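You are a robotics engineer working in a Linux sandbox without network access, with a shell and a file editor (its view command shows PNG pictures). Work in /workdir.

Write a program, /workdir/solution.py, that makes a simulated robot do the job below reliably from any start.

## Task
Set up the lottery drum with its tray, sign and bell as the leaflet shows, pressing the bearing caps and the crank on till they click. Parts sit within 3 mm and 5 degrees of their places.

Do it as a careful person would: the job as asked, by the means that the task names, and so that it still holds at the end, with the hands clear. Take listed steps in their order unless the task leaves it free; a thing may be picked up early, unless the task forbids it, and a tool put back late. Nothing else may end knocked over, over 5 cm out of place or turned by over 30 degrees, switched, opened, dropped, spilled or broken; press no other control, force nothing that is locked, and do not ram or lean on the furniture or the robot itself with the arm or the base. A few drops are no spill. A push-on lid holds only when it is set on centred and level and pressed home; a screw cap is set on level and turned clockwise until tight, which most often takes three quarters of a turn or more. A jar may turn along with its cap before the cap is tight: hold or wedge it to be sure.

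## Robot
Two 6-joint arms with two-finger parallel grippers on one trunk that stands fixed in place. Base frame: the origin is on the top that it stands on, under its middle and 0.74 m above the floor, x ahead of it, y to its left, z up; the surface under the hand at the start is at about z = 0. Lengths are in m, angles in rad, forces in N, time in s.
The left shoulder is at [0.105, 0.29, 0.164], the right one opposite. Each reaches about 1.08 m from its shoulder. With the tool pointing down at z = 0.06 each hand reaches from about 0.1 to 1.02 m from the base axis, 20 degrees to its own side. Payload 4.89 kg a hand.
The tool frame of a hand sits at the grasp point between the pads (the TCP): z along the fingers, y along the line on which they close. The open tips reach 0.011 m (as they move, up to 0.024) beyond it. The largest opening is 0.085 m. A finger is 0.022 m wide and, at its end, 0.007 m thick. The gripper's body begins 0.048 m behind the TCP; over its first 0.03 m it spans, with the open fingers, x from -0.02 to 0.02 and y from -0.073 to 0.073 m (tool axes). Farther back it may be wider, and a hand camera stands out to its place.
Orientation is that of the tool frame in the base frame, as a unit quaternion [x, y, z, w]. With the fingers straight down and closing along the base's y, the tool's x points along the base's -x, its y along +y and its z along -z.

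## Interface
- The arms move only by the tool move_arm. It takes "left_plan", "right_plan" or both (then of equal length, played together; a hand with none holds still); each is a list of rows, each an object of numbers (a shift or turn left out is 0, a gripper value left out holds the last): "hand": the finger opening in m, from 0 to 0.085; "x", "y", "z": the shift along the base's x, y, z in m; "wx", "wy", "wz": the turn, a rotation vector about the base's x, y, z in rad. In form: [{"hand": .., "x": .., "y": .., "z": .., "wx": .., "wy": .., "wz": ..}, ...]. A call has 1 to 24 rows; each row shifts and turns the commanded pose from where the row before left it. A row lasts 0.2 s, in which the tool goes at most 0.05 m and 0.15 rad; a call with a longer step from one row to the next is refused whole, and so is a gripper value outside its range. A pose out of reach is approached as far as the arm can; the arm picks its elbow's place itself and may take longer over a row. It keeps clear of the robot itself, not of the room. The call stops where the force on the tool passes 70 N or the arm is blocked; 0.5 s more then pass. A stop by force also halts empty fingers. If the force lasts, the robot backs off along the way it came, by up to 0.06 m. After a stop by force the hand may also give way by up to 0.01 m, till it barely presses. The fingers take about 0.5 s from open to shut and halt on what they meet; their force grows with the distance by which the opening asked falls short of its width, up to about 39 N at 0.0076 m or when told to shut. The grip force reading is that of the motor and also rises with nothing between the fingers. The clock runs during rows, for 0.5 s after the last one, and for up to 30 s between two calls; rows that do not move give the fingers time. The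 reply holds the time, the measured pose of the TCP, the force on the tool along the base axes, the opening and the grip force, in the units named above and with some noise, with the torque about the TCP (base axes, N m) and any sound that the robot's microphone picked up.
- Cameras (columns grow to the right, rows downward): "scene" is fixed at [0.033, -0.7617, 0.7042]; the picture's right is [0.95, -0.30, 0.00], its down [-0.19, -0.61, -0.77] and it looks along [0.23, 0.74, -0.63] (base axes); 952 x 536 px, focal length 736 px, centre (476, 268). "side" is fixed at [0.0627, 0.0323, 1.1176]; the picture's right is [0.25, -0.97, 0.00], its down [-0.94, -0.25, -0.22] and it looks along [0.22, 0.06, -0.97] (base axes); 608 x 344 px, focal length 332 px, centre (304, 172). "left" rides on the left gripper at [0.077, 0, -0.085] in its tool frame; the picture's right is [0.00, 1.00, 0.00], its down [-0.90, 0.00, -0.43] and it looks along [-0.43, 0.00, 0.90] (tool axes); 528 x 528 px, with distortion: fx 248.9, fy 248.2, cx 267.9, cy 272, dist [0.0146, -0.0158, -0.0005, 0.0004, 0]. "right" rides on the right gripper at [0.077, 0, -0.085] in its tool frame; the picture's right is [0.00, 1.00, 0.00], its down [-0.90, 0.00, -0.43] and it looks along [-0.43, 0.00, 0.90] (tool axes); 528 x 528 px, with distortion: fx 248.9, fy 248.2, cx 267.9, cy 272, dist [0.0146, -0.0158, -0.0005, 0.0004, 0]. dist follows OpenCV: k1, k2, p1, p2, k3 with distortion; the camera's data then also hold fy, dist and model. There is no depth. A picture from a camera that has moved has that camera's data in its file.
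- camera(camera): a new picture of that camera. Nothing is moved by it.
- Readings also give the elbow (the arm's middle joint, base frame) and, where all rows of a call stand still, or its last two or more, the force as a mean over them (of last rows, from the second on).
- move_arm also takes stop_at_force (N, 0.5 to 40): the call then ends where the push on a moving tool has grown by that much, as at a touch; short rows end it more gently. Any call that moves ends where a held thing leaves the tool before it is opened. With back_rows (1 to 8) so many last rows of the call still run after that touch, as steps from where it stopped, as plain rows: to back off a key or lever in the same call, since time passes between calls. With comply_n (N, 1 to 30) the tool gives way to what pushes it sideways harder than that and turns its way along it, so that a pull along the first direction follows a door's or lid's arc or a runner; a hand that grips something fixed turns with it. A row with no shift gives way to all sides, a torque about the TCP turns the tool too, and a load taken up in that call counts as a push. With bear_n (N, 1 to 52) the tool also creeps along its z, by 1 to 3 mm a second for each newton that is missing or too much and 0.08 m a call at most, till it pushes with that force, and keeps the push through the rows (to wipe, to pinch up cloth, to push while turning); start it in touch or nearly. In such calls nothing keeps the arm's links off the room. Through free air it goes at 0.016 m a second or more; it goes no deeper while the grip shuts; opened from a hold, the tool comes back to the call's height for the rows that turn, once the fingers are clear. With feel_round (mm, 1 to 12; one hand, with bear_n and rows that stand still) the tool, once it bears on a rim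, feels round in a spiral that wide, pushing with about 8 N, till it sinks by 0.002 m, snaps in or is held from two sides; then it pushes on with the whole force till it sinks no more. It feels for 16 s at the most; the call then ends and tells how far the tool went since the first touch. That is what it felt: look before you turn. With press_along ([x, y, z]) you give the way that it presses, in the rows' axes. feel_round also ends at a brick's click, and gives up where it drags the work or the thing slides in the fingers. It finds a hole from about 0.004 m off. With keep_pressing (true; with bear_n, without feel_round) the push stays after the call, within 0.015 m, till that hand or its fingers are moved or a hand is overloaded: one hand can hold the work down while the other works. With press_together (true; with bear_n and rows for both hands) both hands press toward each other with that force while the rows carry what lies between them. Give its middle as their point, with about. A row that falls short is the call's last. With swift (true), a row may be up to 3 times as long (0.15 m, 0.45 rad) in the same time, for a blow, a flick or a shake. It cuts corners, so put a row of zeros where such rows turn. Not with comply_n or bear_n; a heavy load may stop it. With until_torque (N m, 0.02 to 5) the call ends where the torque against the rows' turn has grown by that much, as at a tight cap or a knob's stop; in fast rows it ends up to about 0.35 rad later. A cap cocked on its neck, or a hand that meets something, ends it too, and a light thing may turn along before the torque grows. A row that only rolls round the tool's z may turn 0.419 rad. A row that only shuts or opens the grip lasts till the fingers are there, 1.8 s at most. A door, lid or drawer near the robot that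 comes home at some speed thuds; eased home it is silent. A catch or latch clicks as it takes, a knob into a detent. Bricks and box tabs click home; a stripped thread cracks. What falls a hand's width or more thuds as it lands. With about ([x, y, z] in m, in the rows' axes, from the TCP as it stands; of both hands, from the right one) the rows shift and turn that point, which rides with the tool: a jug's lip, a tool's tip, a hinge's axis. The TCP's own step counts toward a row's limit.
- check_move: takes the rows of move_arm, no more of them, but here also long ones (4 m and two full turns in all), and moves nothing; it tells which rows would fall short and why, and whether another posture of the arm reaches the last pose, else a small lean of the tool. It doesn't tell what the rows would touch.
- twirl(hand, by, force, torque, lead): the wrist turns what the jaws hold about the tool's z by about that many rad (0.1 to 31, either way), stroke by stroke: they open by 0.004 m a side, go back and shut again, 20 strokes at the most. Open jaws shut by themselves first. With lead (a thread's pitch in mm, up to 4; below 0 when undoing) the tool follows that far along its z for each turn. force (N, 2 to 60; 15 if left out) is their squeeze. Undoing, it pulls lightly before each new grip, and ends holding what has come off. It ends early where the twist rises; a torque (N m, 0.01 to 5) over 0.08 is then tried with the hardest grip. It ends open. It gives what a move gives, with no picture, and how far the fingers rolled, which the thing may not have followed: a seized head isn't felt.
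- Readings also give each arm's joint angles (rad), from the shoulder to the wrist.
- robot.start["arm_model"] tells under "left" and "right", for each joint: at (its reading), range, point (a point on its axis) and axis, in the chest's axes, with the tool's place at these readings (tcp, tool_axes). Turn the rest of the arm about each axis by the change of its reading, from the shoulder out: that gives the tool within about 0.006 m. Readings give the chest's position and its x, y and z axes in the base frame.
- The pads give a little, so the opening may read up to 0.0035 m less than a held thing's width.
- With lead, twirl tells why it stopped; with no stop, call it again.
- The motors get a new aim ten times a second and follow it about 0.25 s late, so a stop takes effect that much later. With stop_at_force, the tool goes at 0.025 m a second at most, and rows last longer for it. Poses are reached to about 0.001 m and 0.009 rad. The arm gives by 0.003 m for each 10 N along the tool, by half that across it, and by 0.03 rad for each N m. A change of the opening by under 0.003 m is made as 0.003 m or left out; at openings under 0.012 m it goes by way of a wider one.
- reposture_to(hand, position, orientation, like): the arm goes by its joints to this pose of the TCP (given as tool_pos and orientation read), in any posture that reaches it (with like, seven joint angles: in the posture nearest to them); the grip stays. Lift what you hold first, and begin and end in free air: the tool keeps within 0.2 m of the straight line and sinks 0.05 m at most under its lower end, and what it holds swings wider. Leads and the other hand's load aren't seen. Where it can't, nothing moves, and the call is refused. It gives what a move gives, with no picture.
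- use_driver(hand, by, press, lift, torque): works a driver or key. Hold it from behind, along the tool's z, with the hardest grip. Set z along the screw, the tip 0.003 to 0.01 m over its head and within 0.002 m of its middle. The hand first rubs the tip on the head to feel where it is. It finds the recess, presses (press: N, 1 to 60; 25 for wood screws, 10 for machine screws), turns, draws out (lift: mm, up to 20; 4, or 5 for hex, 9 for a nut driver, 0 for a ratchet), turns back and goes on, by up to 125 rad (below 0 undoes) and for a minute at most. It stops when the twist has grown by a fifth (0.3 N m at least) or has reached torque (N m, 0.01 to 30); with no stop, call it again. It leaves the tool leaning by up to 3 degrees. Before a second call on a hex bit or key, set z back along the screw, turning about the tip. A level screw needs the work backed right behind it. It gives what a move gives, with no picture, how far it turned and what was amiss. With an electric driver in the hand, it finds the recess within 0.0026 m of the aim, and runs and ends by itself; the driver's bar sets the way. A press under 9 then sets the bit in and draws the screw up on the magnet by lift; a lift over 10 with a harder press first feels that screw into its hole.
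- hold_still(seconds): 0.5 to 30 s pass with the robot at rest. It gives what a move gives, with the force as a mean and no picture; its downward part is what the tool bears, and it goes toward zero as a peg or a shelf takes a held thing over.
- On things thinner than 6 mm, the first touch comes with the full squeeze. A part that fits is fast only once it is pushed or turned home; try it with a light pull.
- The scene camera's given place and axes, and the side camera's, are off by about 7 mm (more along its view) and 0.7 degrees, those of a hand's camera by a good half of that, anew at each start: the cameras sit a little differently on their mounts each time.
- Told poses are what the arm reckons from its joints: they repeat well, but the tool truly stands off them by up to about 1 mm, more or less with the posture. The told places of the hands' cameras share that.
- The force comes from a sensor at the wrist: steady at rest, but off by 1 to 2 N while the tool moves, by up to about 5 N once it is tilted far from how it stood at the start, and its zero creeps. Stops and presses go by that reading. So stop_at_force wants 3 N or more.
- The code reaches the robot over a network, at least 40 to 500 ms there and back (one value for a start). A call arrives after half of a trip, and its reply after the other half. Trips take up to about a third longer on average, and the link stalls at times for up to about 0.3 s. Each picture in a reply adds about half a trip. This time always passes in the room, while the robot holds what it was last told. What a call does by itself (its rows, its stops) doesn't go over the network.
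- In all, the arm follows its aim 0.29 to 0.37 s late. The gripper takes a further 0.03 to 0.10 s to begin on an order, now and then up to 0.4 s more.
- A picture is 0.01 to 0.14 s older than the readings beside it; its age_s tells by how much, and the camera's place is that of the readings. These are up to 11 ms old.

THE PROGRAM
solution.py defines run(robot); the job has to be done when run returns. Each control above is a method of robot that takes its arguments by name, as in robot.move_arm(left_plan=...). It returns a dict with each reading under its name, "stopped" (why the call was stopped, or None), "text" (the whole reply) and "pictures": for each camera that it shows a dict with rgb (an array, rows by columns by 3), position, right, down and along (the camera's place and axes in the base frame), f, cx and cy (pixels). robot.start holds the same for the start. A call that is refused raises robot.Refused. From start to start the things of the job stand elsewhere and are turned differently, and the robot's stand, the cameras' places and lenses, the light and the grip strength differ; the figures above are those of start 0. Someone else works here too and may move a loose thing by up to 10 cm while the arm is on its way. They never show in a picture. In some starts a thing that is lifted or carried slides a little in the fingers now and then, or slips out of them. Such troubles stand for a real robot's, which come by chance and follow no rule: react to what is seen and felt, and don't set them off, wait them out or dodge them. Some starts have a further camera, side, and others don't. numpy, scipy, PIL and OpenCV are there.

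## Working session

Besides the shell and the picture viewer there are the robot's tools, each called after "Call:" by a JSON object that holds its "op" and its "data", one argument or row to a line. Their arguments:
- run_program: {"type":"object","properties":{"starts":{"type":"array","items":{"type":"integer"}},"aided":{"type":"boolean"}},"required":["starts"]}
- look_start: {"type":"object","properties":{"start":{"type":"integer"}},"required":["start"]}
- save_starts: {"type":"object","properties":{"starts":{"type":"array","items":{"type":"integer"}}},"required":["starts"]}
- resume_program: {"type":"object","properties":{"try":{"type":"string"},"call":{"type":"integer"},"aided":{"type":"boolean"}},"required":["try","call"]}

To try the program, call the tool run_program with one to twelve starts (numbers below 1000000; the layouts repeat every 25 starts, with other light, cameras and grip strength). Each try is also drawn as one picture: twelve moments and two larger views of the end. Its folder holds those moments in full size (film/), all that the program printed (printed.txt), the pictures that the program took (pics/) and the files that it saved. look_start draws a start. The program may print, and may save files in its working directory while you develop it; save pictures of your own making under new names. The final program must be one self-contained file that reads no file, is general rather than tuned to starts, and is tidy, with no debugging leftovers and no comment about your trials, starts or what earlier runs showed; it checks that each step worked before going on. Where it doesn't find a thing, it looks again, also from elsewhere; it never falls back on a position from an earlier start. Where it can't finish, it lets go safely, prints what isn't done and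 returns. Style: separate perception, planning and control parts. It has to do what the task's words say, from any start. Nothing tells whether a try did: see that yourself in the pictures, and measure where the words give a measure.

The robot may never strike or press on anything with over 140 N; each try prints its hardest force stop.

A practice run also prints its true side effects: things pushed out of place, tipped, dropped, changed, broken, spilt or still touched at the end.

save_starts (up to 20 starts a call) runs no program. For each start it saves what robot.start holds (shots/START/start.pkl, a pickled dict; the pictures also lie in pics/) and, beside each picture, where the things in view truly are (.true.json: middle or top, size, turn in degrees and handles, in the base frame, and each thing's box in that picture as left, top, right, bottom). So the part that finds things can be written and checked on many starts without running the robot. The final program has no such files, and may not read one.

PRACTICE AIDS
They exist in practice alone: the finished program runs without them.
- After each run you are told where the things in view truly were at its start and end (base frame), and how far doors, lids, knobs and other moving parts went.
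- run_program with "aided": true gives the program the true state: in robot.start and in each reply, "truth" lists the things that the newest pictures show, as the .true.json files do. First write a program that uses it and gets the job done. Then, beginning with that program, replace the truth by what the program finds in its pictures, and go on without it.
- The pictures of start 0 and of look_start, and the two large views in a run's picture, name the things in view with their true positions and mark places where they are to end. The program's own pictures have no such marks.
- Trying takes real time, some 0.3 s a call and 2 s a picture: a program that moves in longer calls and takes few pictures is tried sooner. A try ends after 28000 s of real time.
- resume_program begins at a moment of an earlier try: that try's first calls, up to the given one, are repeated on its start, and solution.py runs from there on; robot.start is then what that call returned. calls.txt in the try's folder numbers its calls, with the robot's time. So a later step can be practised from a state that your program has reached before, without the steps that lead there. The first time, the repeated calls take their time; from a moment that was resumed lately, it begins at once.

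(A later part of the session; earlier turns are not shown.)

View /workdir/runs/018_start4/film.png

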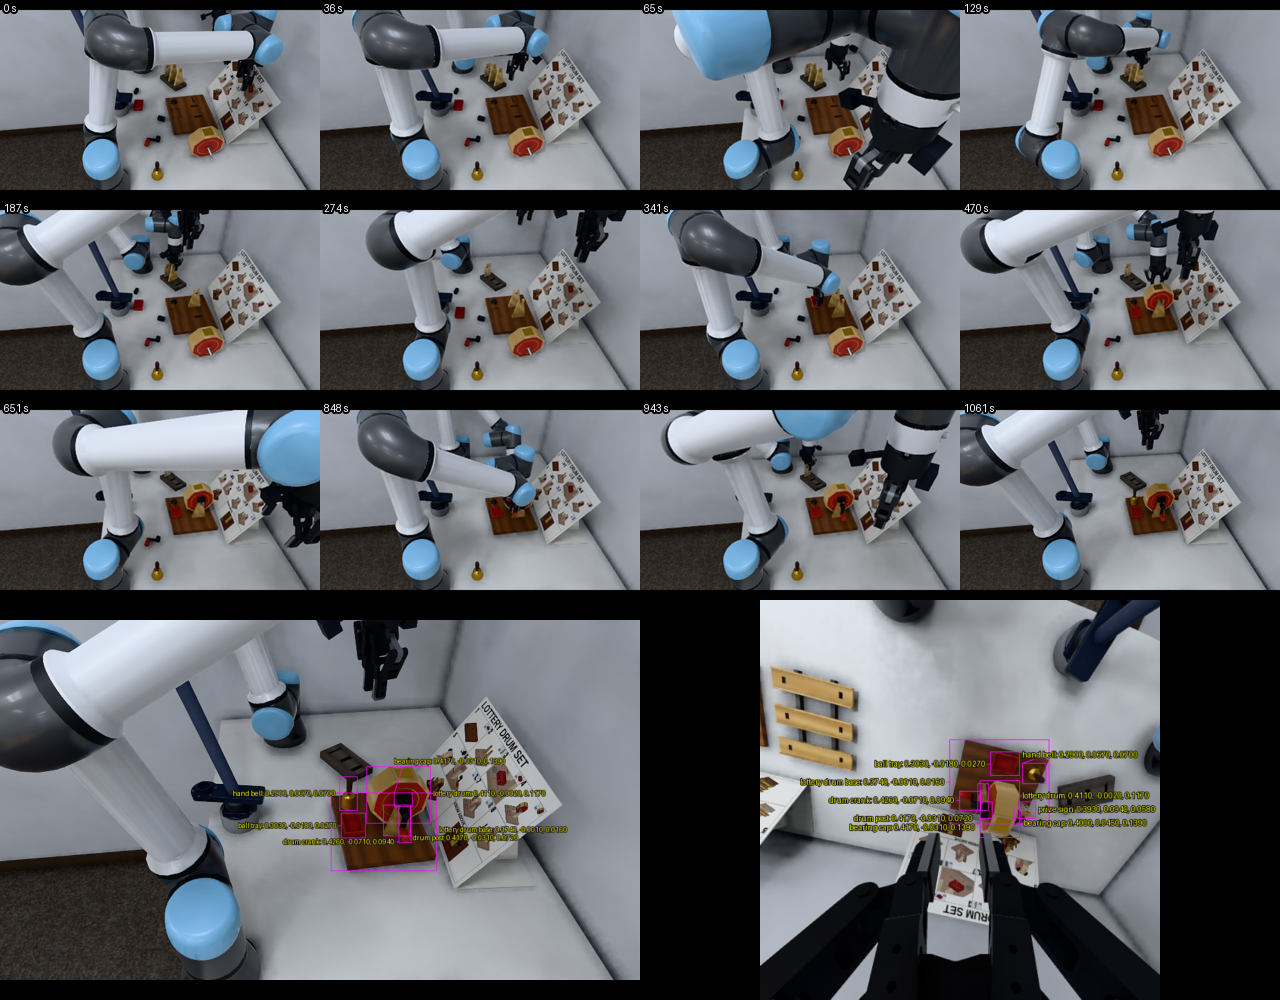

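```bash
cd /workdir && cut -c1-230 runs/018_start3/printed.txt | grep -v "looked at" | sed -n 1,175p
```

```text
  12   15s find base 0.500
  12   15s    search base 7 0.59[ 0.24 -0.05 -0.  ] 175deg 0.21[ 0.24 -0.04 -0.  ] -1deg 0.18[ 0.23 -0.04 -0.  ] 105deg 0.18[ 0.23 -0.06 -0.  ] -92deg
  23   37s   mount right [ 4.2 -2.3 -6.2  0.1 -0.4 -0.2]
  26   46s      > {} stopped: stopped in row 9 (right hand): the arm was blocked (upper arm on something outside); the commanded pose is now the measured one | hardest press of base, trunk or arm so far: 70 N | stops so far: 1 [0.
  26   46s    ! go_over: the right hand did not get there (stopped in row 9 (right hand): the arm was blocked (upper arm on something outside); the commanded pose is now the measured one)
  37   66s   mount left [ 2.5  3.8  1.1 -0.2  0.1 -0. ]
  37   66s find rack 0.620
  37   66s    search rack 13 0.77[0.26 0.2  0.  ] 24deg 0.45[ 0.26  0.2  -0.  ] -162deg 0.39[ 0.26  0.19 -0.  ] 2deg 0.37[ 0.33 -0.5   0.  ] 0deg
  37   66s find drum 0.620
  37   66s    search drum 13 0.79[ 0.36 -0.25  0.07] -84deg 0.79[ 0.36 -0.25  0.07] -84deg 0.27[ 0.36 -0.24  0.07] 117deg 0.26[ 0.35 -0.24  0.07] -62deg
  37   66s find tray 0.620
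  37   66s    search tray 13 0.88[ 0.23  0.41 -0.  ] -105deg 0.48[ 0.23  0.42 -0.  ] 165deg 0.44[ 0.23  0.41 -0.  ] 56deg 0.38[ 0.24  0.41 -0.  ] 106deg
  37   66s find bell 0.620
  37   66s    search bell 13 0.54[ 0.19 -0.36 -0.  ] 59deg 0.52[ 0.19 -0.36 -0.  ] 32deg 0.47[ 0.19 -0.35 -0.  ] -9deg
  37   66s  _closer bell [ 0.19 -0.36 -0.  ] 59deg
  39   90s        > {} stopped: stopped in row 3 (right hand): the arm was blocked; the commanded pose is now the measured one | hardest press of base, trunk or arm so far: 70 N | stops so far: 2 [ 0.   0.3 -0.2]
  39   90s      ! go_over: the right hand did not get there (stopped in row 3 (right hand): the arm was blocked; the commanded pose is now the measured one)
  49  113s     search bell 2 0.75[ 0.19 -0.36  0.  ] 63deg 0.75[ 0.19 -0.36  0.  ] -165deg 0.73[ 0.19 -0.36  0.  ] -4deg
  49  113s    closer 0.75 [ 0.19 -0.36  0.  ] 63deg
  49  113s find crank 0.620
  49  113s    search crank 15 0.75[ 0.21 -0.21  0.01] -89deg 0.35[ 0.19 -0.19  0.01] -59deg 0.23[0.1  0.15 0.01] -58deg 0.20[0.16 0.24 0.01] -141deg
  49  113s find cap 1 0.720
  49  113s    search cap 1 15 0.88[0.1  0.14 0.  ] -152deg 0.87[0.1  0.14 0.  ] -152deg 0.75[0.1  0.13 0.  ] 37deg 0.74[ 0.14  0.24 -0.  ] -55deg
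  49  113s find cap 2 0.720
  49  113s    search cap 2 15 0.74[ 0.14  0.24 -0.  ] -55deg 0.74[ 0.14  0.24 -0.  ] -56deg 0.54[ 0.12 -0.36  0.  ] 123deg 0.41[0.15 0.24 0.  ] 96deg
  49  113s == checkpoint before post 1 cpu 37 pics 13
  49  113s pick post 1 right w12/23 slant 0 cost 0.69
  57  143s    measured post 1 [-0.2  0.2 -0.   0.  -0.   0.3] [0.91 1.  ]
  63  152s    between fingers 0.87 [-0.5 -0.   0.   0.   0.1 -0. ]
  65  155s    between fingers 0.89 [-1.4  0.   1.2 -0.   0.4  0. ]
  66  158s seat right [ 0.28 -0.08  0.02] 86deg
  72  172s    in hand 0.73/0.89 bias [-1.4  0.   1.2 -0.   0.4  0. ] diff [-4.7  0.   5.6 -0.  -1.1  0. ] px 1.83 taken [-3.   0.  20.4 -0.   0.6  0. ] w 12.0
  72  172s    truth-model in tool [  2.   -0.1 -10. ] tilt 1
  72  172s    measured base [ 0.5 -0.1  0.   0.  -0.  -0.6] [0.84 0.96]
  72  172s    truth base [-0.6  0.  16. ] yaw 0.7 tilt 0 [0.0, 0.031]
  77  182s     > {'stop_at_force': 4.5} stopped: stopped in row 13 (right hand): force | hardest press of base, trunk or arm so far: 70 N | stops so far: 2 [-0.1  0.1  1.3]
  78  184s     > {'stop_at_force': 8} stopped: stopped in row 5 (right hand): force | hardest press of base, trunk or arm so far: 70 N | stops so far: 2 [0.1 0.2 0.9]
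  78  184s     stuck at [-1.2  0.7  5.8]
  79  191s     > {'bear_n': 10, 'feel_round': 4} stopped: stopped in row 2 (right hand): it sank and bears again, or is held from two sides; the commanded pose is now the measured one | the right tool went since the first touch: [
  80  194s   ! _slide_in: it did not go into its seat
  80  194s  ! seat: it did not go into its seat
post 1: it did not go into its seat.
  81  195s seat right [ 0.28 -0.08  0.02] 85deg
  87  208s    in hand 0.91/0.79 bias [-1.6  0.   1.2 -0.   0.4  0. ] diff [ 3.1  0.  -4.4 -0.  -0.   0. ] px 0.64 taken [ 3.1  0.  -4.4 -0.  -0.   0. ] w 12.0
  87  208s    truth-model in tool [ 0.4 -0.  -6.5] tilt 1
  87  208s    measured base [-0.5 -0.2  0.   0.   0.   0. ] [0.84 0.96]
  87  208s    truth base [-0.1  0.2 16. ] yaw 0.7 tilt 0 [0.0, 0.031]
  92  220s     > {'stop_at_force': 4.5} stopped: stopped in row 19 (right hand): force | hardest press of base, trunk or arm so far: 70 N | stops so far: 2 [-0.1  1.   1.1]
  92  220s    in seat [ 1.1 -0.6 -5.8 -0.  -0.5  0.1] force [-0.2  0.7  1.4]
  95  224s   shows post 1 0.97 1.0
  95  224s   truth post [  -1.1 -244.7   74. ] yaw -151.3 tilt 0 [0.008, 0.14]
  95  224s   truth post [-39.1  35.2  72. ] yaw -90.3 tilt 0 [0.006, 0.138]
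  95  224s == checkpoint before post 2 cpu 41 pics 22
  95  224s pick post 2 right w12/32 slant 0 cost 0.42
 102  234s    measured post 2 [-0.1  0.4 -0.   0.  -0.   0.1] [0.95 1.  ]
 108  244s    between fingers 0.92 [-0.7  0.   0.5  0.   0.3  0. ]
 110  246s    between fingers 0.90 [-2.   0.   1.1 -0.   0.4  0. ]
 111  249s seat right [ 0.2  -0.08  0.02] 85deg
 117  263s    in hand 0.83/0.90 bias [-2.   0.   1.1 -0.   0.4  0. ] diff [-2.6  0.   3.9 -0.   1.3  0. ] px 0.85 taken [0. 0. 0. 0. 0. 0.] w 12.0
 117  263s    truth-model in tool [-0.5  0.  -0. ] tilt 0
 117  263s    measured base [ 0.1  0.6 -0.  -0.  -0.  -0. ] [0.74 0.9 ]
 117  263s    truth base [-0.2 -0.4 16. ] yaw 0.7 tilt 0 [0.0, 0.031]
 122  274s     > {'stop_at_force': 4.5} stopped: stopped in row 17 (right hand): force | hardest press of base, trunk or arm so far: 70 N | stops so far: 2 [-0.1  0.   1.6]
 122  274s    in seat [ 0.3 -0.4  0.1 -0.  -0.   0.2] force [ 0.  -0.2  2. ]
 125  278s   shows post 2 0.98 1.0
 125  278s   truth post [39.1 33.9 72. ] yaw -90.3 tilt 0 [0.006, 0.138]
 125  278s   truth post [-39.2  34.5  72. ] yaw -90.3 tilt 0 [0.006, 0.138]
 125  278s == checkpoint before tray cpu 42 pics 29
 125  278s pick tray right w70/85 slant 15 cost 1.92
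 128  285s    shows rack 0.41 0.66
 131  295s    measured tray [ 0.  -0.9  0.   0.   0.  -0.6] [0.75 1.  ]
 135  301s    between fingers 0.65 [ 0.5 -0.  -0.7  0.  -0.2 -0. ]
 137  304s    between fingers 0.64 [ 0.6  0.  -0.7 -0.   0.   0. ]
 138  307s seat right [0.25 0.03 0.02] 175deg
 145  328s    in hand 0.69/0.64 bias [ 0.6  0.  -0.7 -0.   0.   0. ] diff [-0.2  0.   0.2 -0.  -0.3  0. ] px 0.18 taken [0. 0. 0. 0. 0. 0.] w 70.0
 145  328s    truth-model in tool [ 1.  -0.1  0. ] tilt 0
 145  328s    measured base [ 1.  -0.6 -0.   0.  -0.  -0. ] [0.81 0.64]
 145  328s    truth base [-1.3  0.2 16. ] yaw 0.7 tilt 0 [0.0, 0.031]
 150  337s     > {'stop_at_force': 4.5} stopped: stopped in row 6 (right hand): force | hardest press of base, trunk or arm so far: 70 N | stops so far: 2 [-0.6  0.4  1.1]
 151  339s     > {'stop_at_force': 8} stopped: stopped in row 5 (right hand): force | hardest press of base, trunk or arm so far: 70 N | stops so far: 2 [-0.4  0.2  1.7]
 151  339s     stuck at [0.1 0.3 4.9]
 152  343s     > {'bear_n': 10, 'feel_round': 4} stopped: stopped in row 2 (right hand): it sank and bears again, or is held from two sides; the commanded pose is now the measured one | the right tool went since the first touch: [
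 153  344s    in seat [-0.2 -0.6  0.5 -0.4  0.2 -0.1] force [ 0.3 -0.5 -0.4]
 156  348s   shows tray 0.91 0.94
 156  348s   truth tray [ -0.1 -73.9  27. ] yaw 179.7 tilt 0 [0.017, 0.037]
 156  348s == checkpoint before drum cpu 44 pics 36
 156  348s pick drum right w54/74 slant 0 cost 0.19
 161  358s    measured drum [-0.8 -1.5 -0.  -0.   0.   0.1] [0.8 1. ]
 167  368s    between fingers 0.84 [-0.5 -0.   0.1 -0.   0.2  0. ]
 169  370s    between fingers 0.86 [-0.3  0.   0.1 -0.   0.   0. ]
 170  373s seat right [ 0.24 -0.08  0.12] 175deg
 175  382s    in hand 0.42/0.86 bias [-0.3  0.   0.1 -0.   0.   0. ] diff [-1.2 -0.   0.2  0.   1.2 -0. ] px 0.74 taken [-0.2  0.   5.5 -0.   0.1  0. ] w 54.0
 175  382s    truth-model in tool [ 0.4 -0.1  0.3] tilt 90
 175  382s    measured base [-0.9  0.6  0.  -0.  -0.   0.1] [0.73 0.57]
 175  382s    truth base [-0.4 -0.4 16. ] yaw 0.7 tilt 0 [0.0, 0.031]
 180  398s     > {'stop_at_force': 4.5} stopped: stopped in row 24 (right hand): force | hardest press of base, trunk or arm so far: 70 N | stops so far: 2 [ 0.   0.4 -1.7]
 180  398s    in seat [ 0.6 -0.3  0.2  0.   0.   0.2] force [-0.2  0.1  0.5]
 183  402s   shows drum 0.8 1.0
 183  402s   truth drum [  8.8  34.5 117. ] yaw -92.3 tilt 90 [0.048, 0.186]
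 183  402s == checkpoint before cap 1 cpu 47 pics 43
 183  402s pick cap 1 right w37/57 slant 15 cost 1.85
 190  424s    measured cap 1 [-0.1 -0.5  0.  -0.   0.   0.1] [0.66 1.  ]
 194  433s    > {} stopped: stopped in row 2 (right hand): the arm was blocked (forearm on something outside); the commanded pose is now the measured one | hardest press of base, trunk or arm so far: 72 N | stops so far: 3 [-0.1 -
 196  434s    between fingers 0.56 [-0.1  0.  -0.1 -0.   0.8 -0. ]
 198  437s    between fingers 0.49 [ 0.6  0.   0.1 -0.   0.7  0. ]
 199  440s seat right [ 0.28 -0.08  0.13] -95deg
 204  449s    in hand 0.48/0.49 bias [ 0.6  0.   0.1 -0.   0.7  0. ] diff [ 2.2  0.   0.7 -0.   0.6  0. ] px 2.24 taken [ 2.2  0.   0.7 -0.   0.6  0. ] w 36.8
 204  449s    truth-model in tool [-0.5 -0.3  4.5] tilt 1
 204  449s    measured base [ 0.4 -0.2 -0.   0.  -0.  -0. ] [0.76 0.45]
 204  449s    truth base [-0.8 -0.2 16. ] yaw 0.7 tilt 0 [0.0, 0.031]
 207  455s     > {'stop_at_force': 4.5} stopped: stopped in row 4 (right hand): force | hardest press of base, trunk or arm so far: 72 N | stops so far: 3 [-0.3  0.5  1.4]
 208  457s     > {'stop_at_force': 8} stopped: stopped in row 5 (right hand): force | hardest press of base, trunk or arm so far: 72 N | stops so far: 3 [-0.2  0.6  1.2]
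 208  457s     stuck at [-0.   0.2 13.7]
 209  474s     > {'bear_n': 10, 'feel_round': 4} the right tool went since the first touch: [-0.0008, -0.0004, -0.0002] | hardest press of base, trunk or arm so far: 72 N | stops so far: 3 [-0.1  2.   6.7]
 212  479s   ! _slide_in: it did not go into its seat
 212  479s  ! seat: it did not go into its seat
cap 1: it did not go into its seat.
 213  480s seat right [ 0.28 -0.08  0.13] -95deg
 218  487s    in hand 0.62/0.48 bias [ 0.6  0.   0.1 -0.   0.7  0. ] diff [-0.8  0.   2.4 -0.  -1.1  0. ] px 0.52 taken [ 0.  0. -0.  0.  0.  0.] w 36.8
 218  487s    truth-model in tool [-0.3  0.   3.8] tilt 1
 218  487s    measured base [-0.   0.1 -0.   0.  -0.  -0. ] [0.78 0.45]
 218  487s    truth base [-0.8 -0.3 16. ] yaw 0.7 tilt 0 [0.0, 0.031]
 223  496s     > {'stop_at_force': 4.5} stopped: stopped in row 3 (right hand): force | hardest press of base, trunk or arm so far: 72 N | stops so far: 3 [-0.1  0.3  1. ]
 224  498s     > {'stop_at_force': 8} stopped: stopped in row 5 (right hand): force | hardest press of base, trunk or arm so far: 72 N | stops so far: 3 [-0.1  0.7  1.5]
 224  498s     stuck at [-0.5  0.1 13.7]
 225  515s     > {'bear_n': 10, 'feel_round': 4} the right tool went since the first touch: [-0.0017, -0.0045, -0.0001] | hardest press of base, trunk or arm so far: 72 N | stops so far: 3 [-0.4 -1.4  6.7]
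 228  520s   ! _slide_in: it did not go into its seat
 228  520s  ! seat: it did not go into its seat
cap 1: it did not go into its seat.
 229  521s seat right [ 0.28 -0.08  0.13] -95deg
 234  528s    in hand 0.60/0.48 bias [ 0.6  0.   0.1 -0.   0.7  0. ] diff [-0.9  0.   2.2 -0.  -1.5  0. ] px 0.45 taken [ 0.  0. -0.  0.  0.  0.] w 36.8
 234  528s    truth-model in tool [-0.8 -0.8  3.8] tilt 1
 234  528s    measured base [-0.1  0.1  0.  -0.  -0.   0. ] [0.76 0.45]
 234  528s    truth base [-0.6 -0.4 16. ] yaw 0.7 tilt 0 [0.0, 0.031]
 239  537s     > {'stop_at_force': 4.5} stopped: stopped in row 4 (right hand): force | hardest press of base, trunk or arm so far: 72 N | stops so far: 3 [0.2 0.5 1.1]
 240  539s     > {'stop_at_force': 8} stopped: stopped in row 4 (right hand): force | hardest press of base, trunk or arm so far: 72 N | stops so far: 3 [-0.1  0.6  1.1]
 240  539s     stuck at [-0.1  0.2 13.8]
 241  556s     > {'bear_n': 10, 'feel_round': 4} the right tool went since the first touch: [-0.0023, -0.0062, -0.0002] | hardest press of base, trunk or arm so far: 72 N | stops so far: 3 [0.3 3.2 9.5]
 243  560s   ! _slide_in: it did not go into its seat
 243  560s  ! seat: it did not go into its seat
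cap 1: it did not go into its seat.
 244  561s seat right [ 0.28 -0.08  0.13] -95deg
 249  568s    in hand 0.63/0.48 bias [ 0.6  0.   0.1 -0.   0.7  0. ] diff [-0.9  0.   2.1 -0.  -1.7  0. ] px 0.45 taken [ 0.  0. -0.  0.  0.  0.] w 36.8
 249  568s    truth-model in tool [-0.4 -0.3  2.9] tilt 0
 249  568s    measured base [-0.  -0.2 -0.   0.  -0.   0. ] [0.76 0.45]
 249  568s    truth base [-0.6 -0.3 16. ] yaw 0.7 tilt 0 [0.0, 0.031]
 254  576s     > {'stop_at_force': 4.5} stopped: stopped in row 4 (right hand): force | hardest press of base, trunk or arm so far: 72 N | stops so far: 3 [-0.1  0.6  1.4]
 255  578s     > {'stop_at_force': 8} stopped: stopped in row 5 (right hand): force | hardest press of base, trunk or arm so far: 72 N | stops so far: 3 [-0.1  0.6  1.5]
 255  578s     stuck at [-0.1  0.3 12.9]
 256  596s     > {'bear_n': 10, 'feel_round': 4} the right tool went since the first touch: [0.0002, -0.0003, -0.0001] | hardest press of base, trunk or arm so far: 72 N | stops so far: 3 [-0.5  1.7  6.4]
 259  600s   ! _slide_in: it did not go into its seat
 259  600s  ! seat: it did not go into its seat
cap 1: it did not go into its seat.
 260  602s seat right [ 0.28 -0.08  0.13] -95deg
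 265  609s    in hand 0.58/0.48 bias [ 0.6  0.   0.1 -0.   0.7  0. ] diff [-1.7  0.   3.3 -0.  -2.2  0. ] px 0.69 taken [-1.7  0.   3.3 -0.  -2.2  0. ] w 36.8
 265  609s    truth-model in tool [ 2.4 -0.  -0.2] tilt 1
 265  609s    measured base [ 0.2 -0.2 -0.   0.  -0.  -0.1] [0.76 0.45]
 265  609s    truth base [-0.8 -0.1 16. ] yaw 0.7 tilt 0 [0.0, 0.031]
 267  613s     > {'stop_at_force': 4.5} stopped: stopped in row 6 (right hand): force | hardest press of base, trunk or arm so far: 72 N | stops so far: 3 [-0.1  0.8  1.7]
 268  615s     > {'stop_at_force': 8} stopped: stopped in row 5 (right hand): force | hardest press of base, trunk or arm so far: 72 N | stops so far: 3 [-0.1  0.9  0.9]
 268  615s     stuck at [-0.   0.5  9.6]
 269  634s     > {'bear_n': 10, 'feel_round': 4} the right tool went since the first touch: [-0.0026, 0.0004, 0.0001] | hardest press of base, trunk or arm so far: 72 N | stops so far: 3 [-0.6 -0.7  7.9]
 271  636s    in seat [ 0.3 -2.6  2.1  0.  -0.1  0.7] force [0.  0.6 0.7]
 273  640s press_cap cap 1
 277  649s    > {'stop_at_force': 5} stopped: stopped in row 16 (right hand): force | hardest press of base, trunk or arm so far: 72 N | stops so far: 3 [-0.3  0.6  1.5]
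 278  651s    > {'bear_n': np.float64(16.0)} hardest press of base, trunk or arm so far: 72 N | stops so far: 3 [-0.1 -0.9 15.4]
 279  653s    > {'bear_n': np.float64(25.0)} heard: snap | hardest press of base, trunk or arm so far: 72 N | stops so far: 3 [ 0.2 -3.6 26. ]
 280  655s == checkpoint before cap 2 cpu 52 pics 57
 280  655s pick cap 2 right w37/48 slant 15 cost 2.96
 289  679s    measured cap 2 [-0.   0.7  0.   0.   0.  -0.5] [0.71 1.  ]
 295  688s    between fingers 0.46 [-1.   0.   0.2 -0.   1.1 -0. ]
 297  691s    between fingers 0.41 [ 0.5 -0.  -1.7 -0.   1.6  0. ]
 298  695s seat right [ 0.2  -0.08  0.13] 85deg
 305  716s    in hand 0.69/0.41 bias [ 0.5 -0.  -1.7 -0.   1.6  0. ] diff [ 0.   0.   0.4 -0.  -0.3  0. ] px 0.18 taken [-0.  0. -0.  0.  0.  0.] w 36.8
 305  716s    truth-model in tool [ 0.2  0.2 -0.4] tilt 0
```

View /workdir/runs/018_start3/film.png

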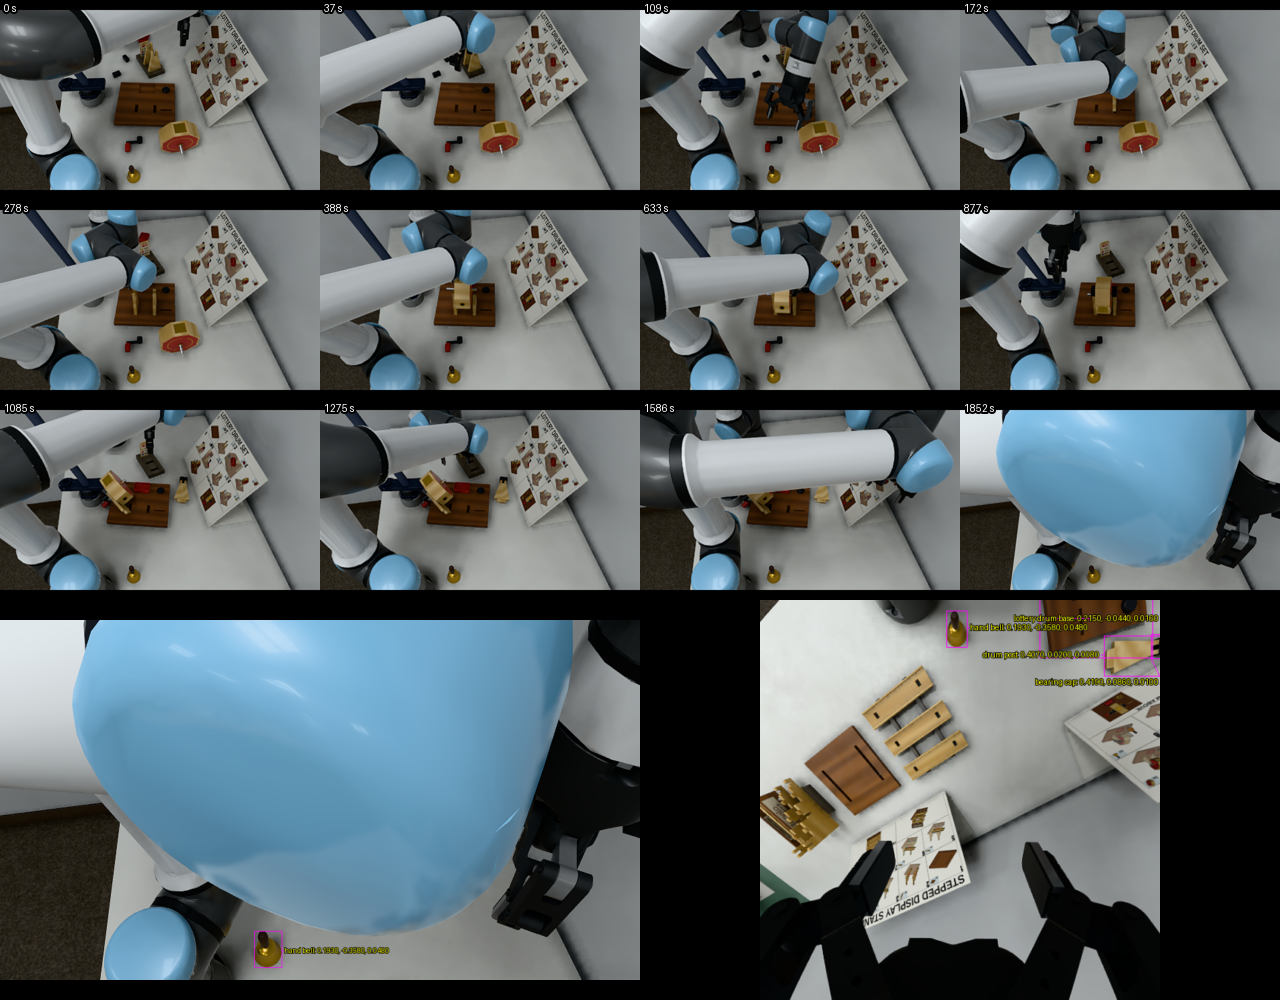

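```bash
cd /workdir && cut -c1-330 runs/018_start3/printed.txt | grep -v "looked at" | sed -n 175,270p | sed 's/| hardest press of base, trunk or arm so far/| hp/; s/the commanded pose is now the measured one//'
```

```text
 305  716s    truth-model in tool [ 0.2  0.2 -0.4] tilt 0
 305  716s    measured base [-0.8 -0.   0.   0.  -0.   0.1] [0.75 0.45]
 305  716s    truth base [-0.  -0.1 16. ] yaw 0.7 tilt 0 [0.0, 0.031]
 310  727s     > {'stop_at_force': 4.5} stopped: stopped in row 13 (right hand): force | hp: 72 N | stops so far: 3 [-0.3  0.2  1.5]
 310  727s    in seat [ 0.4  0.   0.9 -0.1 -0.2 -0.1] force [ 0.2 -0.5  1.1]
 312  731s press_cap cap 2
 316  740s    > {'stop_at_force': 5} stopped: stopped in row 16 (right hand): force | hp: 72 N | stops so far: 3 [0.  0.8 1.6]
 317  742s    > {'bear_n': np.float64(16.0)} hardest press of base, trunk or arm so far: 72 N | stops so far: 3 [-1.3  0.3 15.5]
 318  744s    > {'bear_n': np.float64(25.0)} heard: snap | hp: 72 N | stops so far: 3 [-2.6 -4.2 24.6]
 319  746s == checkpoint before crank cpu 58 pics 63
 319  746s turn_drum -1.571 0.349
 327  756s     measured base [ 0.1  0.2  0.  -0.   0.  -0. ] [0.82 0.67]
 327  756s     truth base [-0.2 -0.3 16. ] yaw 0.7 tilt 0 [0.0, 0.031]
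 327  756s     roll score 0.85 0.4s
 327  756s    drum roll 9.1
 327  756s    truth drum [ 10.   34.7 117. ] yaw 90.7 tilt 90 [0.038, 0.196]
 327  756s    truth crank [ 34.1 195.1  11. ] yaw 6.7 tilt 90 [0.0, 0.022]
 327  756s    stroke ('right', -50) 0.1s
 347  793s     measured base [ 0.5  0.  -0.  -0.  -0.   0. ] [0.81 0.61]
 347  793s     truth base [-0.7 -0.3 16. ] yaw 0.7 tilt 0 [0.0, 0.031]
 347  793s     roll score 0.81 0.3s
 347  793s    drum roll -45.1
 347  793s    truth drum [  8.5  34.5 117. ] yaw -90.3 tilt 90 [0.019, 0.215]
 347  793s    truth crank [ 33.6 195.1  11. ] yaw 6.7 tilt 90 [0.0, 0.022]
 347  793s    stroke ('left', -45) 0.0s
 369  832s     measured base [-0.2 -0.7 -0.  -0.  -0.   0.6] [0.8  0.54]
 369  832s     truth base [-0.4  0.4 16. ] yaw 0.1 tilt 0 [0.0, 0.031]
 369  832s     roll score 0.77 0.4s
 369  832s    drum roll -81.0
 369  832s    truth drum [  9.2  34.2 117. ] yaw -90.9 tilt 90 [0.038, 0.196]
 369  832s    truth crank [ 35.8 195.5  11. ] yaw 6.1 tilt 90 [0.0, 0.022]
 369  832s    stroke ('left', -9) 0.0s
 387  860s     measured base [-0.3 -0.1 -0.  -0.  -0.   0. ] [0.8  0.53]
 387  860s     truth base [-0.1  0.6 16. ] yaw 0.1 tilt 0 [0.0, 0.031]
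 387  860s     roll score 0.77 0.4s
 387  860s    drum roll -90.5
 387  860s    truth drum [  9.4  35.3 117. ] yaw -89.9 tilt 90 [0.048, 0.186]
 387  860s    truth crank [ 36.1 195.6  11. ] yaw 6.1 tilt 90 [0.0, 0.022]
 387  860s pick crank left w22/42 slant 0 cost 1.36
 397  892s    measured crank [ 0.4  0.   1.7 -0.  -0.5 -0. ] [0.77 1.  ]
 403  901s    between fingers 0.59 [ 0.5  0.  -1.2 -0.  -1.1  0. ]
 405  904s    between fingers 0.64 [ 0.9  0.  -1.2 -0.  -1.5  0. ]
 406  907s press_crank left [ 0.19 -0.08  0.12] 176deg [ 0.31 -0.09  0.13] -4deg
 421  952s    in hand 0.46/0.64 bias [ 0.9  0.  -1.2 -0.  -1.5  0. ] diff [-1.1  0.   2.3 -0.   1.5  0. ] px 0.79 taken [0. 0. 0. 0. 0. 0.] w 21.6
 421  952s    truth-model in tool [-0.   0.3  0.4] tilt 90
 421  952s    measured base [ 0.6  0.6  0.   0.  -0.  -0.5] [0.7  0.56]
 421  952s    truth base [-0.7 -0.1 16. ] yaw 0.6 tilt 0 [0.0, 0.031]
 430  968s     > {'stop_at_force': 4.5} stopped: stopped in row 9 (left hand): force | hp: 72 N | stops so far: 3 [-0.9  1.1  0.7]
 431  971s     > {'stop_at_force': 8} stopped: stopped in row 7 (left hand): force | hp: 72 N | stops so far: 3 [-0.8  1.1  1.3]
 431  971s     stuck at [6.8 0.2 0.4]
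 432  975s     > {'bear_n': 10, 'feel_round': 4} stopped: stopped in row 2 (left hand): it sank and bears again, or is held from two sides;  | the left tool went since the first touch: [0.0124, 0.001, 0.0004] | hp: 72 N | stops so far: 3 [-2.6  1. 
 433  978s   ! _slide_in: it did not go into its seat
 434  979s  ! press_crank: it did not go into its seat
crank: it did not go into its seat.
 435  980s press_crank left [ 0.19 -0.08  0.12] 175deg [ 0.31 -0.09  0.13] -5deg
 451 1025s    in hand 0.47/0.64 bias [ 0.9  0.  -1.2 -0.  -1.5  0. ] diff [-0.   0.   0.2 -0.  -1.2  0. ] px 0.38 taken [0. 0. 0. 0. 0. 0.] w 21.6
 451 1025s    truth-model in tool [-1.  -0.   0.3] tilt 91
 451 1025s    measured base [ 2.9  0.1  0.  -0.  -0.  -0.4] [0.69 0.56]
 451 1025s    truth base [-0.7  0.  16. ] yaw 0.0 tilt 0 [0.0, 0.031]
 458 1039s     > {'stop_at_force': 4.5} stopped: stopped in row 10 (left hand): force | hp: 72 N | stops so far: 3 [-1.6  1.4  1.3]
 459 1042s     > {'stop_at_force': 8} stopped: stopped in row 9 (left hand): force | hp: 72 N | stops so far: 3 [-1.3  0.8  0.8]
 459 1042s     stuck at [4.5 0.2 0.8]
 460 1046s     > {'bear_n': 10, 'feel_round': 4} stopped: stopped in row 2 (left hand): it sank and bears again, or is held from two sides;  | the left tool went since the first touch: [0.0125, 0.0005, 0.0021] | heard: snap | hp: 72 N | stops so fa
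 461 1049s   ! _slide_in: it did not go into its seat
 462 1050s  ! press_crank: it did not go into its seat
crank: it did not go into its seat.
 463 1052s press_crank left [ 0.18 -0.08  0.12] 175deg [ 0.3  -0.09  0.13] -5deg
 465 1059s     > {} stopped: stopped in row 24 (left hand): the held thing left the tool;  | heard: thud, thud | hp: 72 N | stops so far: 3 [-0.5  1.  -0.5]
 465 1059s   ! go_over: the left hand did not get there (stopped in row 24 (left hand): the held thing left the tool; )
 465 1059s  ! press_crank: the left hand did not get there (stopped in row 24 (left hand): the held thing left the tool; )
crank: the left hand did not get there (stopped in row 24 (left hand): the held thing left the tool; ).
 466 1060s   > {} stopped: stopped in row 1 (left hand): the held thing left the tool;  | hp: 72 N | stops so far: 3 [-0.5  0.8 -0.5]
The crank slipped out of the left hand.
 466 1060s find crank
 469 1068s     ! go_over: the right hand did not get there (it fell short)
 476 1085s    search crank 1 0.34[ 0.02 -0.06  0.01] 14deg 0.27[0.06 0.05 0.01] -3deg 0.30[0.3  0.01 0.03] 1deg 0.22[ 0.1  -0.04  0.01] -165deg
 480 1097s    search crank 2 0.35[ 0.05 -0.2   0.01] 125deg 0.38[0.09 0.06 0.01] -131deg 0.36[ 0.01 -0.16  0.01] -42deg 0.28[0.07 0.06 0.01] -11deg
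 480 1097s  _closer crank [0.09 0.06 0.01] -131deg
 492 1132s     search crank 2 0.39[ 0.21 -0.07  0.03] -170deg 0.21[ 0.08 -0.01  0.01] -69deg 0.20[ 0.07 -0.02  0.01] -54deg 0.26[ 0.22 -0.03  0.03] 167deg
 492 1132s    closer 0.39 [ 0.21 -0.07  0.03] -170deg
 495 1140s    search crank 5 0.24[0.31 0.01 0.03] 116deg 0.24[0.3  0.01 0.03] 3deg 0.16[ 0.06 -0.13  0.01] -18deg
 500 1156s    search crank 6 0.33[0.23 0.09 0.03] -73deg 0.15[ 0.07 -0.03  0.01] -39deg 0.13[ 0.05 -0.13  0.01] 133deg 0.18[ 0.1  -0.09  0.01] 104deg
 503 1166s    search crank 7 0.28[0.3  0.01 0.03] 48deg 0.28[0.31 0.03 0.03] -89deg 0.22[ 0.14 -0.06  0.03] 120deg 0.20[0.3  0.01 0.03] -2deg
 506 1177s    search crank 8 0.26[0.3  0.   0.03] 59deg 0.22[0.31 0.   0.03] 115deg 0.24[-0.1  -0.35  0.01] -127deg 0.24[0.29 0.02 0.03] -15deg
 512 1196s    search crank 9 0.29[0.41 0.07 0.01] 96deg 0.23[0.43 0.1  0.01] -88deg 0.26[0.4  0.1  0.01] -90deg 0.23[0.4  0.09 0.01] -30deg
 516 1210s    search crank 10 0.30[0.64 0.53 0.01] 164deg 0.23[0.6  0.57 0.01] 0deg 0.26[0.62 0.52 0.01] 53deg 0.21[0.6  0.52 0.01] 13deg
 521 1224s    search crank 11 0.33[ 0.68 -0.1   0.01] 2deg 0.25[ 0.3  -0.52  0.01] 121deg 0.24[ 0.71 -0.22  0.01] 131deg 0.22[ 0.4  -0.46  0.01] -68deg
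 524 1236s    search crank 12 0.58[0.14 0.56 0.01] 123deg 0.29[0.11 0.55 0.01] 96deg 0.24[0.14 0.58 0.01] -147deg 0.23[0.13 0.59 0.01] -88deg
 524 1236s  _closer crank [0.14 0.56 0.01] 123deg
 535 1258s     search crank 2 0.30[0.1  0.59 0.01] -88deg 0.26[0.09 0.59 0.01] -77deg 0.16[0.11 0.57 0.01] -165deg 0.20[0.11 0.56 0.01] 117deg
 535 1258s    closer 0.30 [0.1  0.59 0.01] -88deg
 535 1258s  ! find: the crank is not to be found
crank: the crank is not to be found.
 535 1258s find crank
 538 1266s    search crank 1 0.39[0.21 0.09 0.03] -61deg 0.37[ 0.08 -0.13  0.01] 115deg 0.29[0.31 0.01 0.03] 91deg 0.34[ 0.06 -0.04  0.01] 24deg
 538 1266s  _closer crank [0.21 0.09 0.03] -61deg
```

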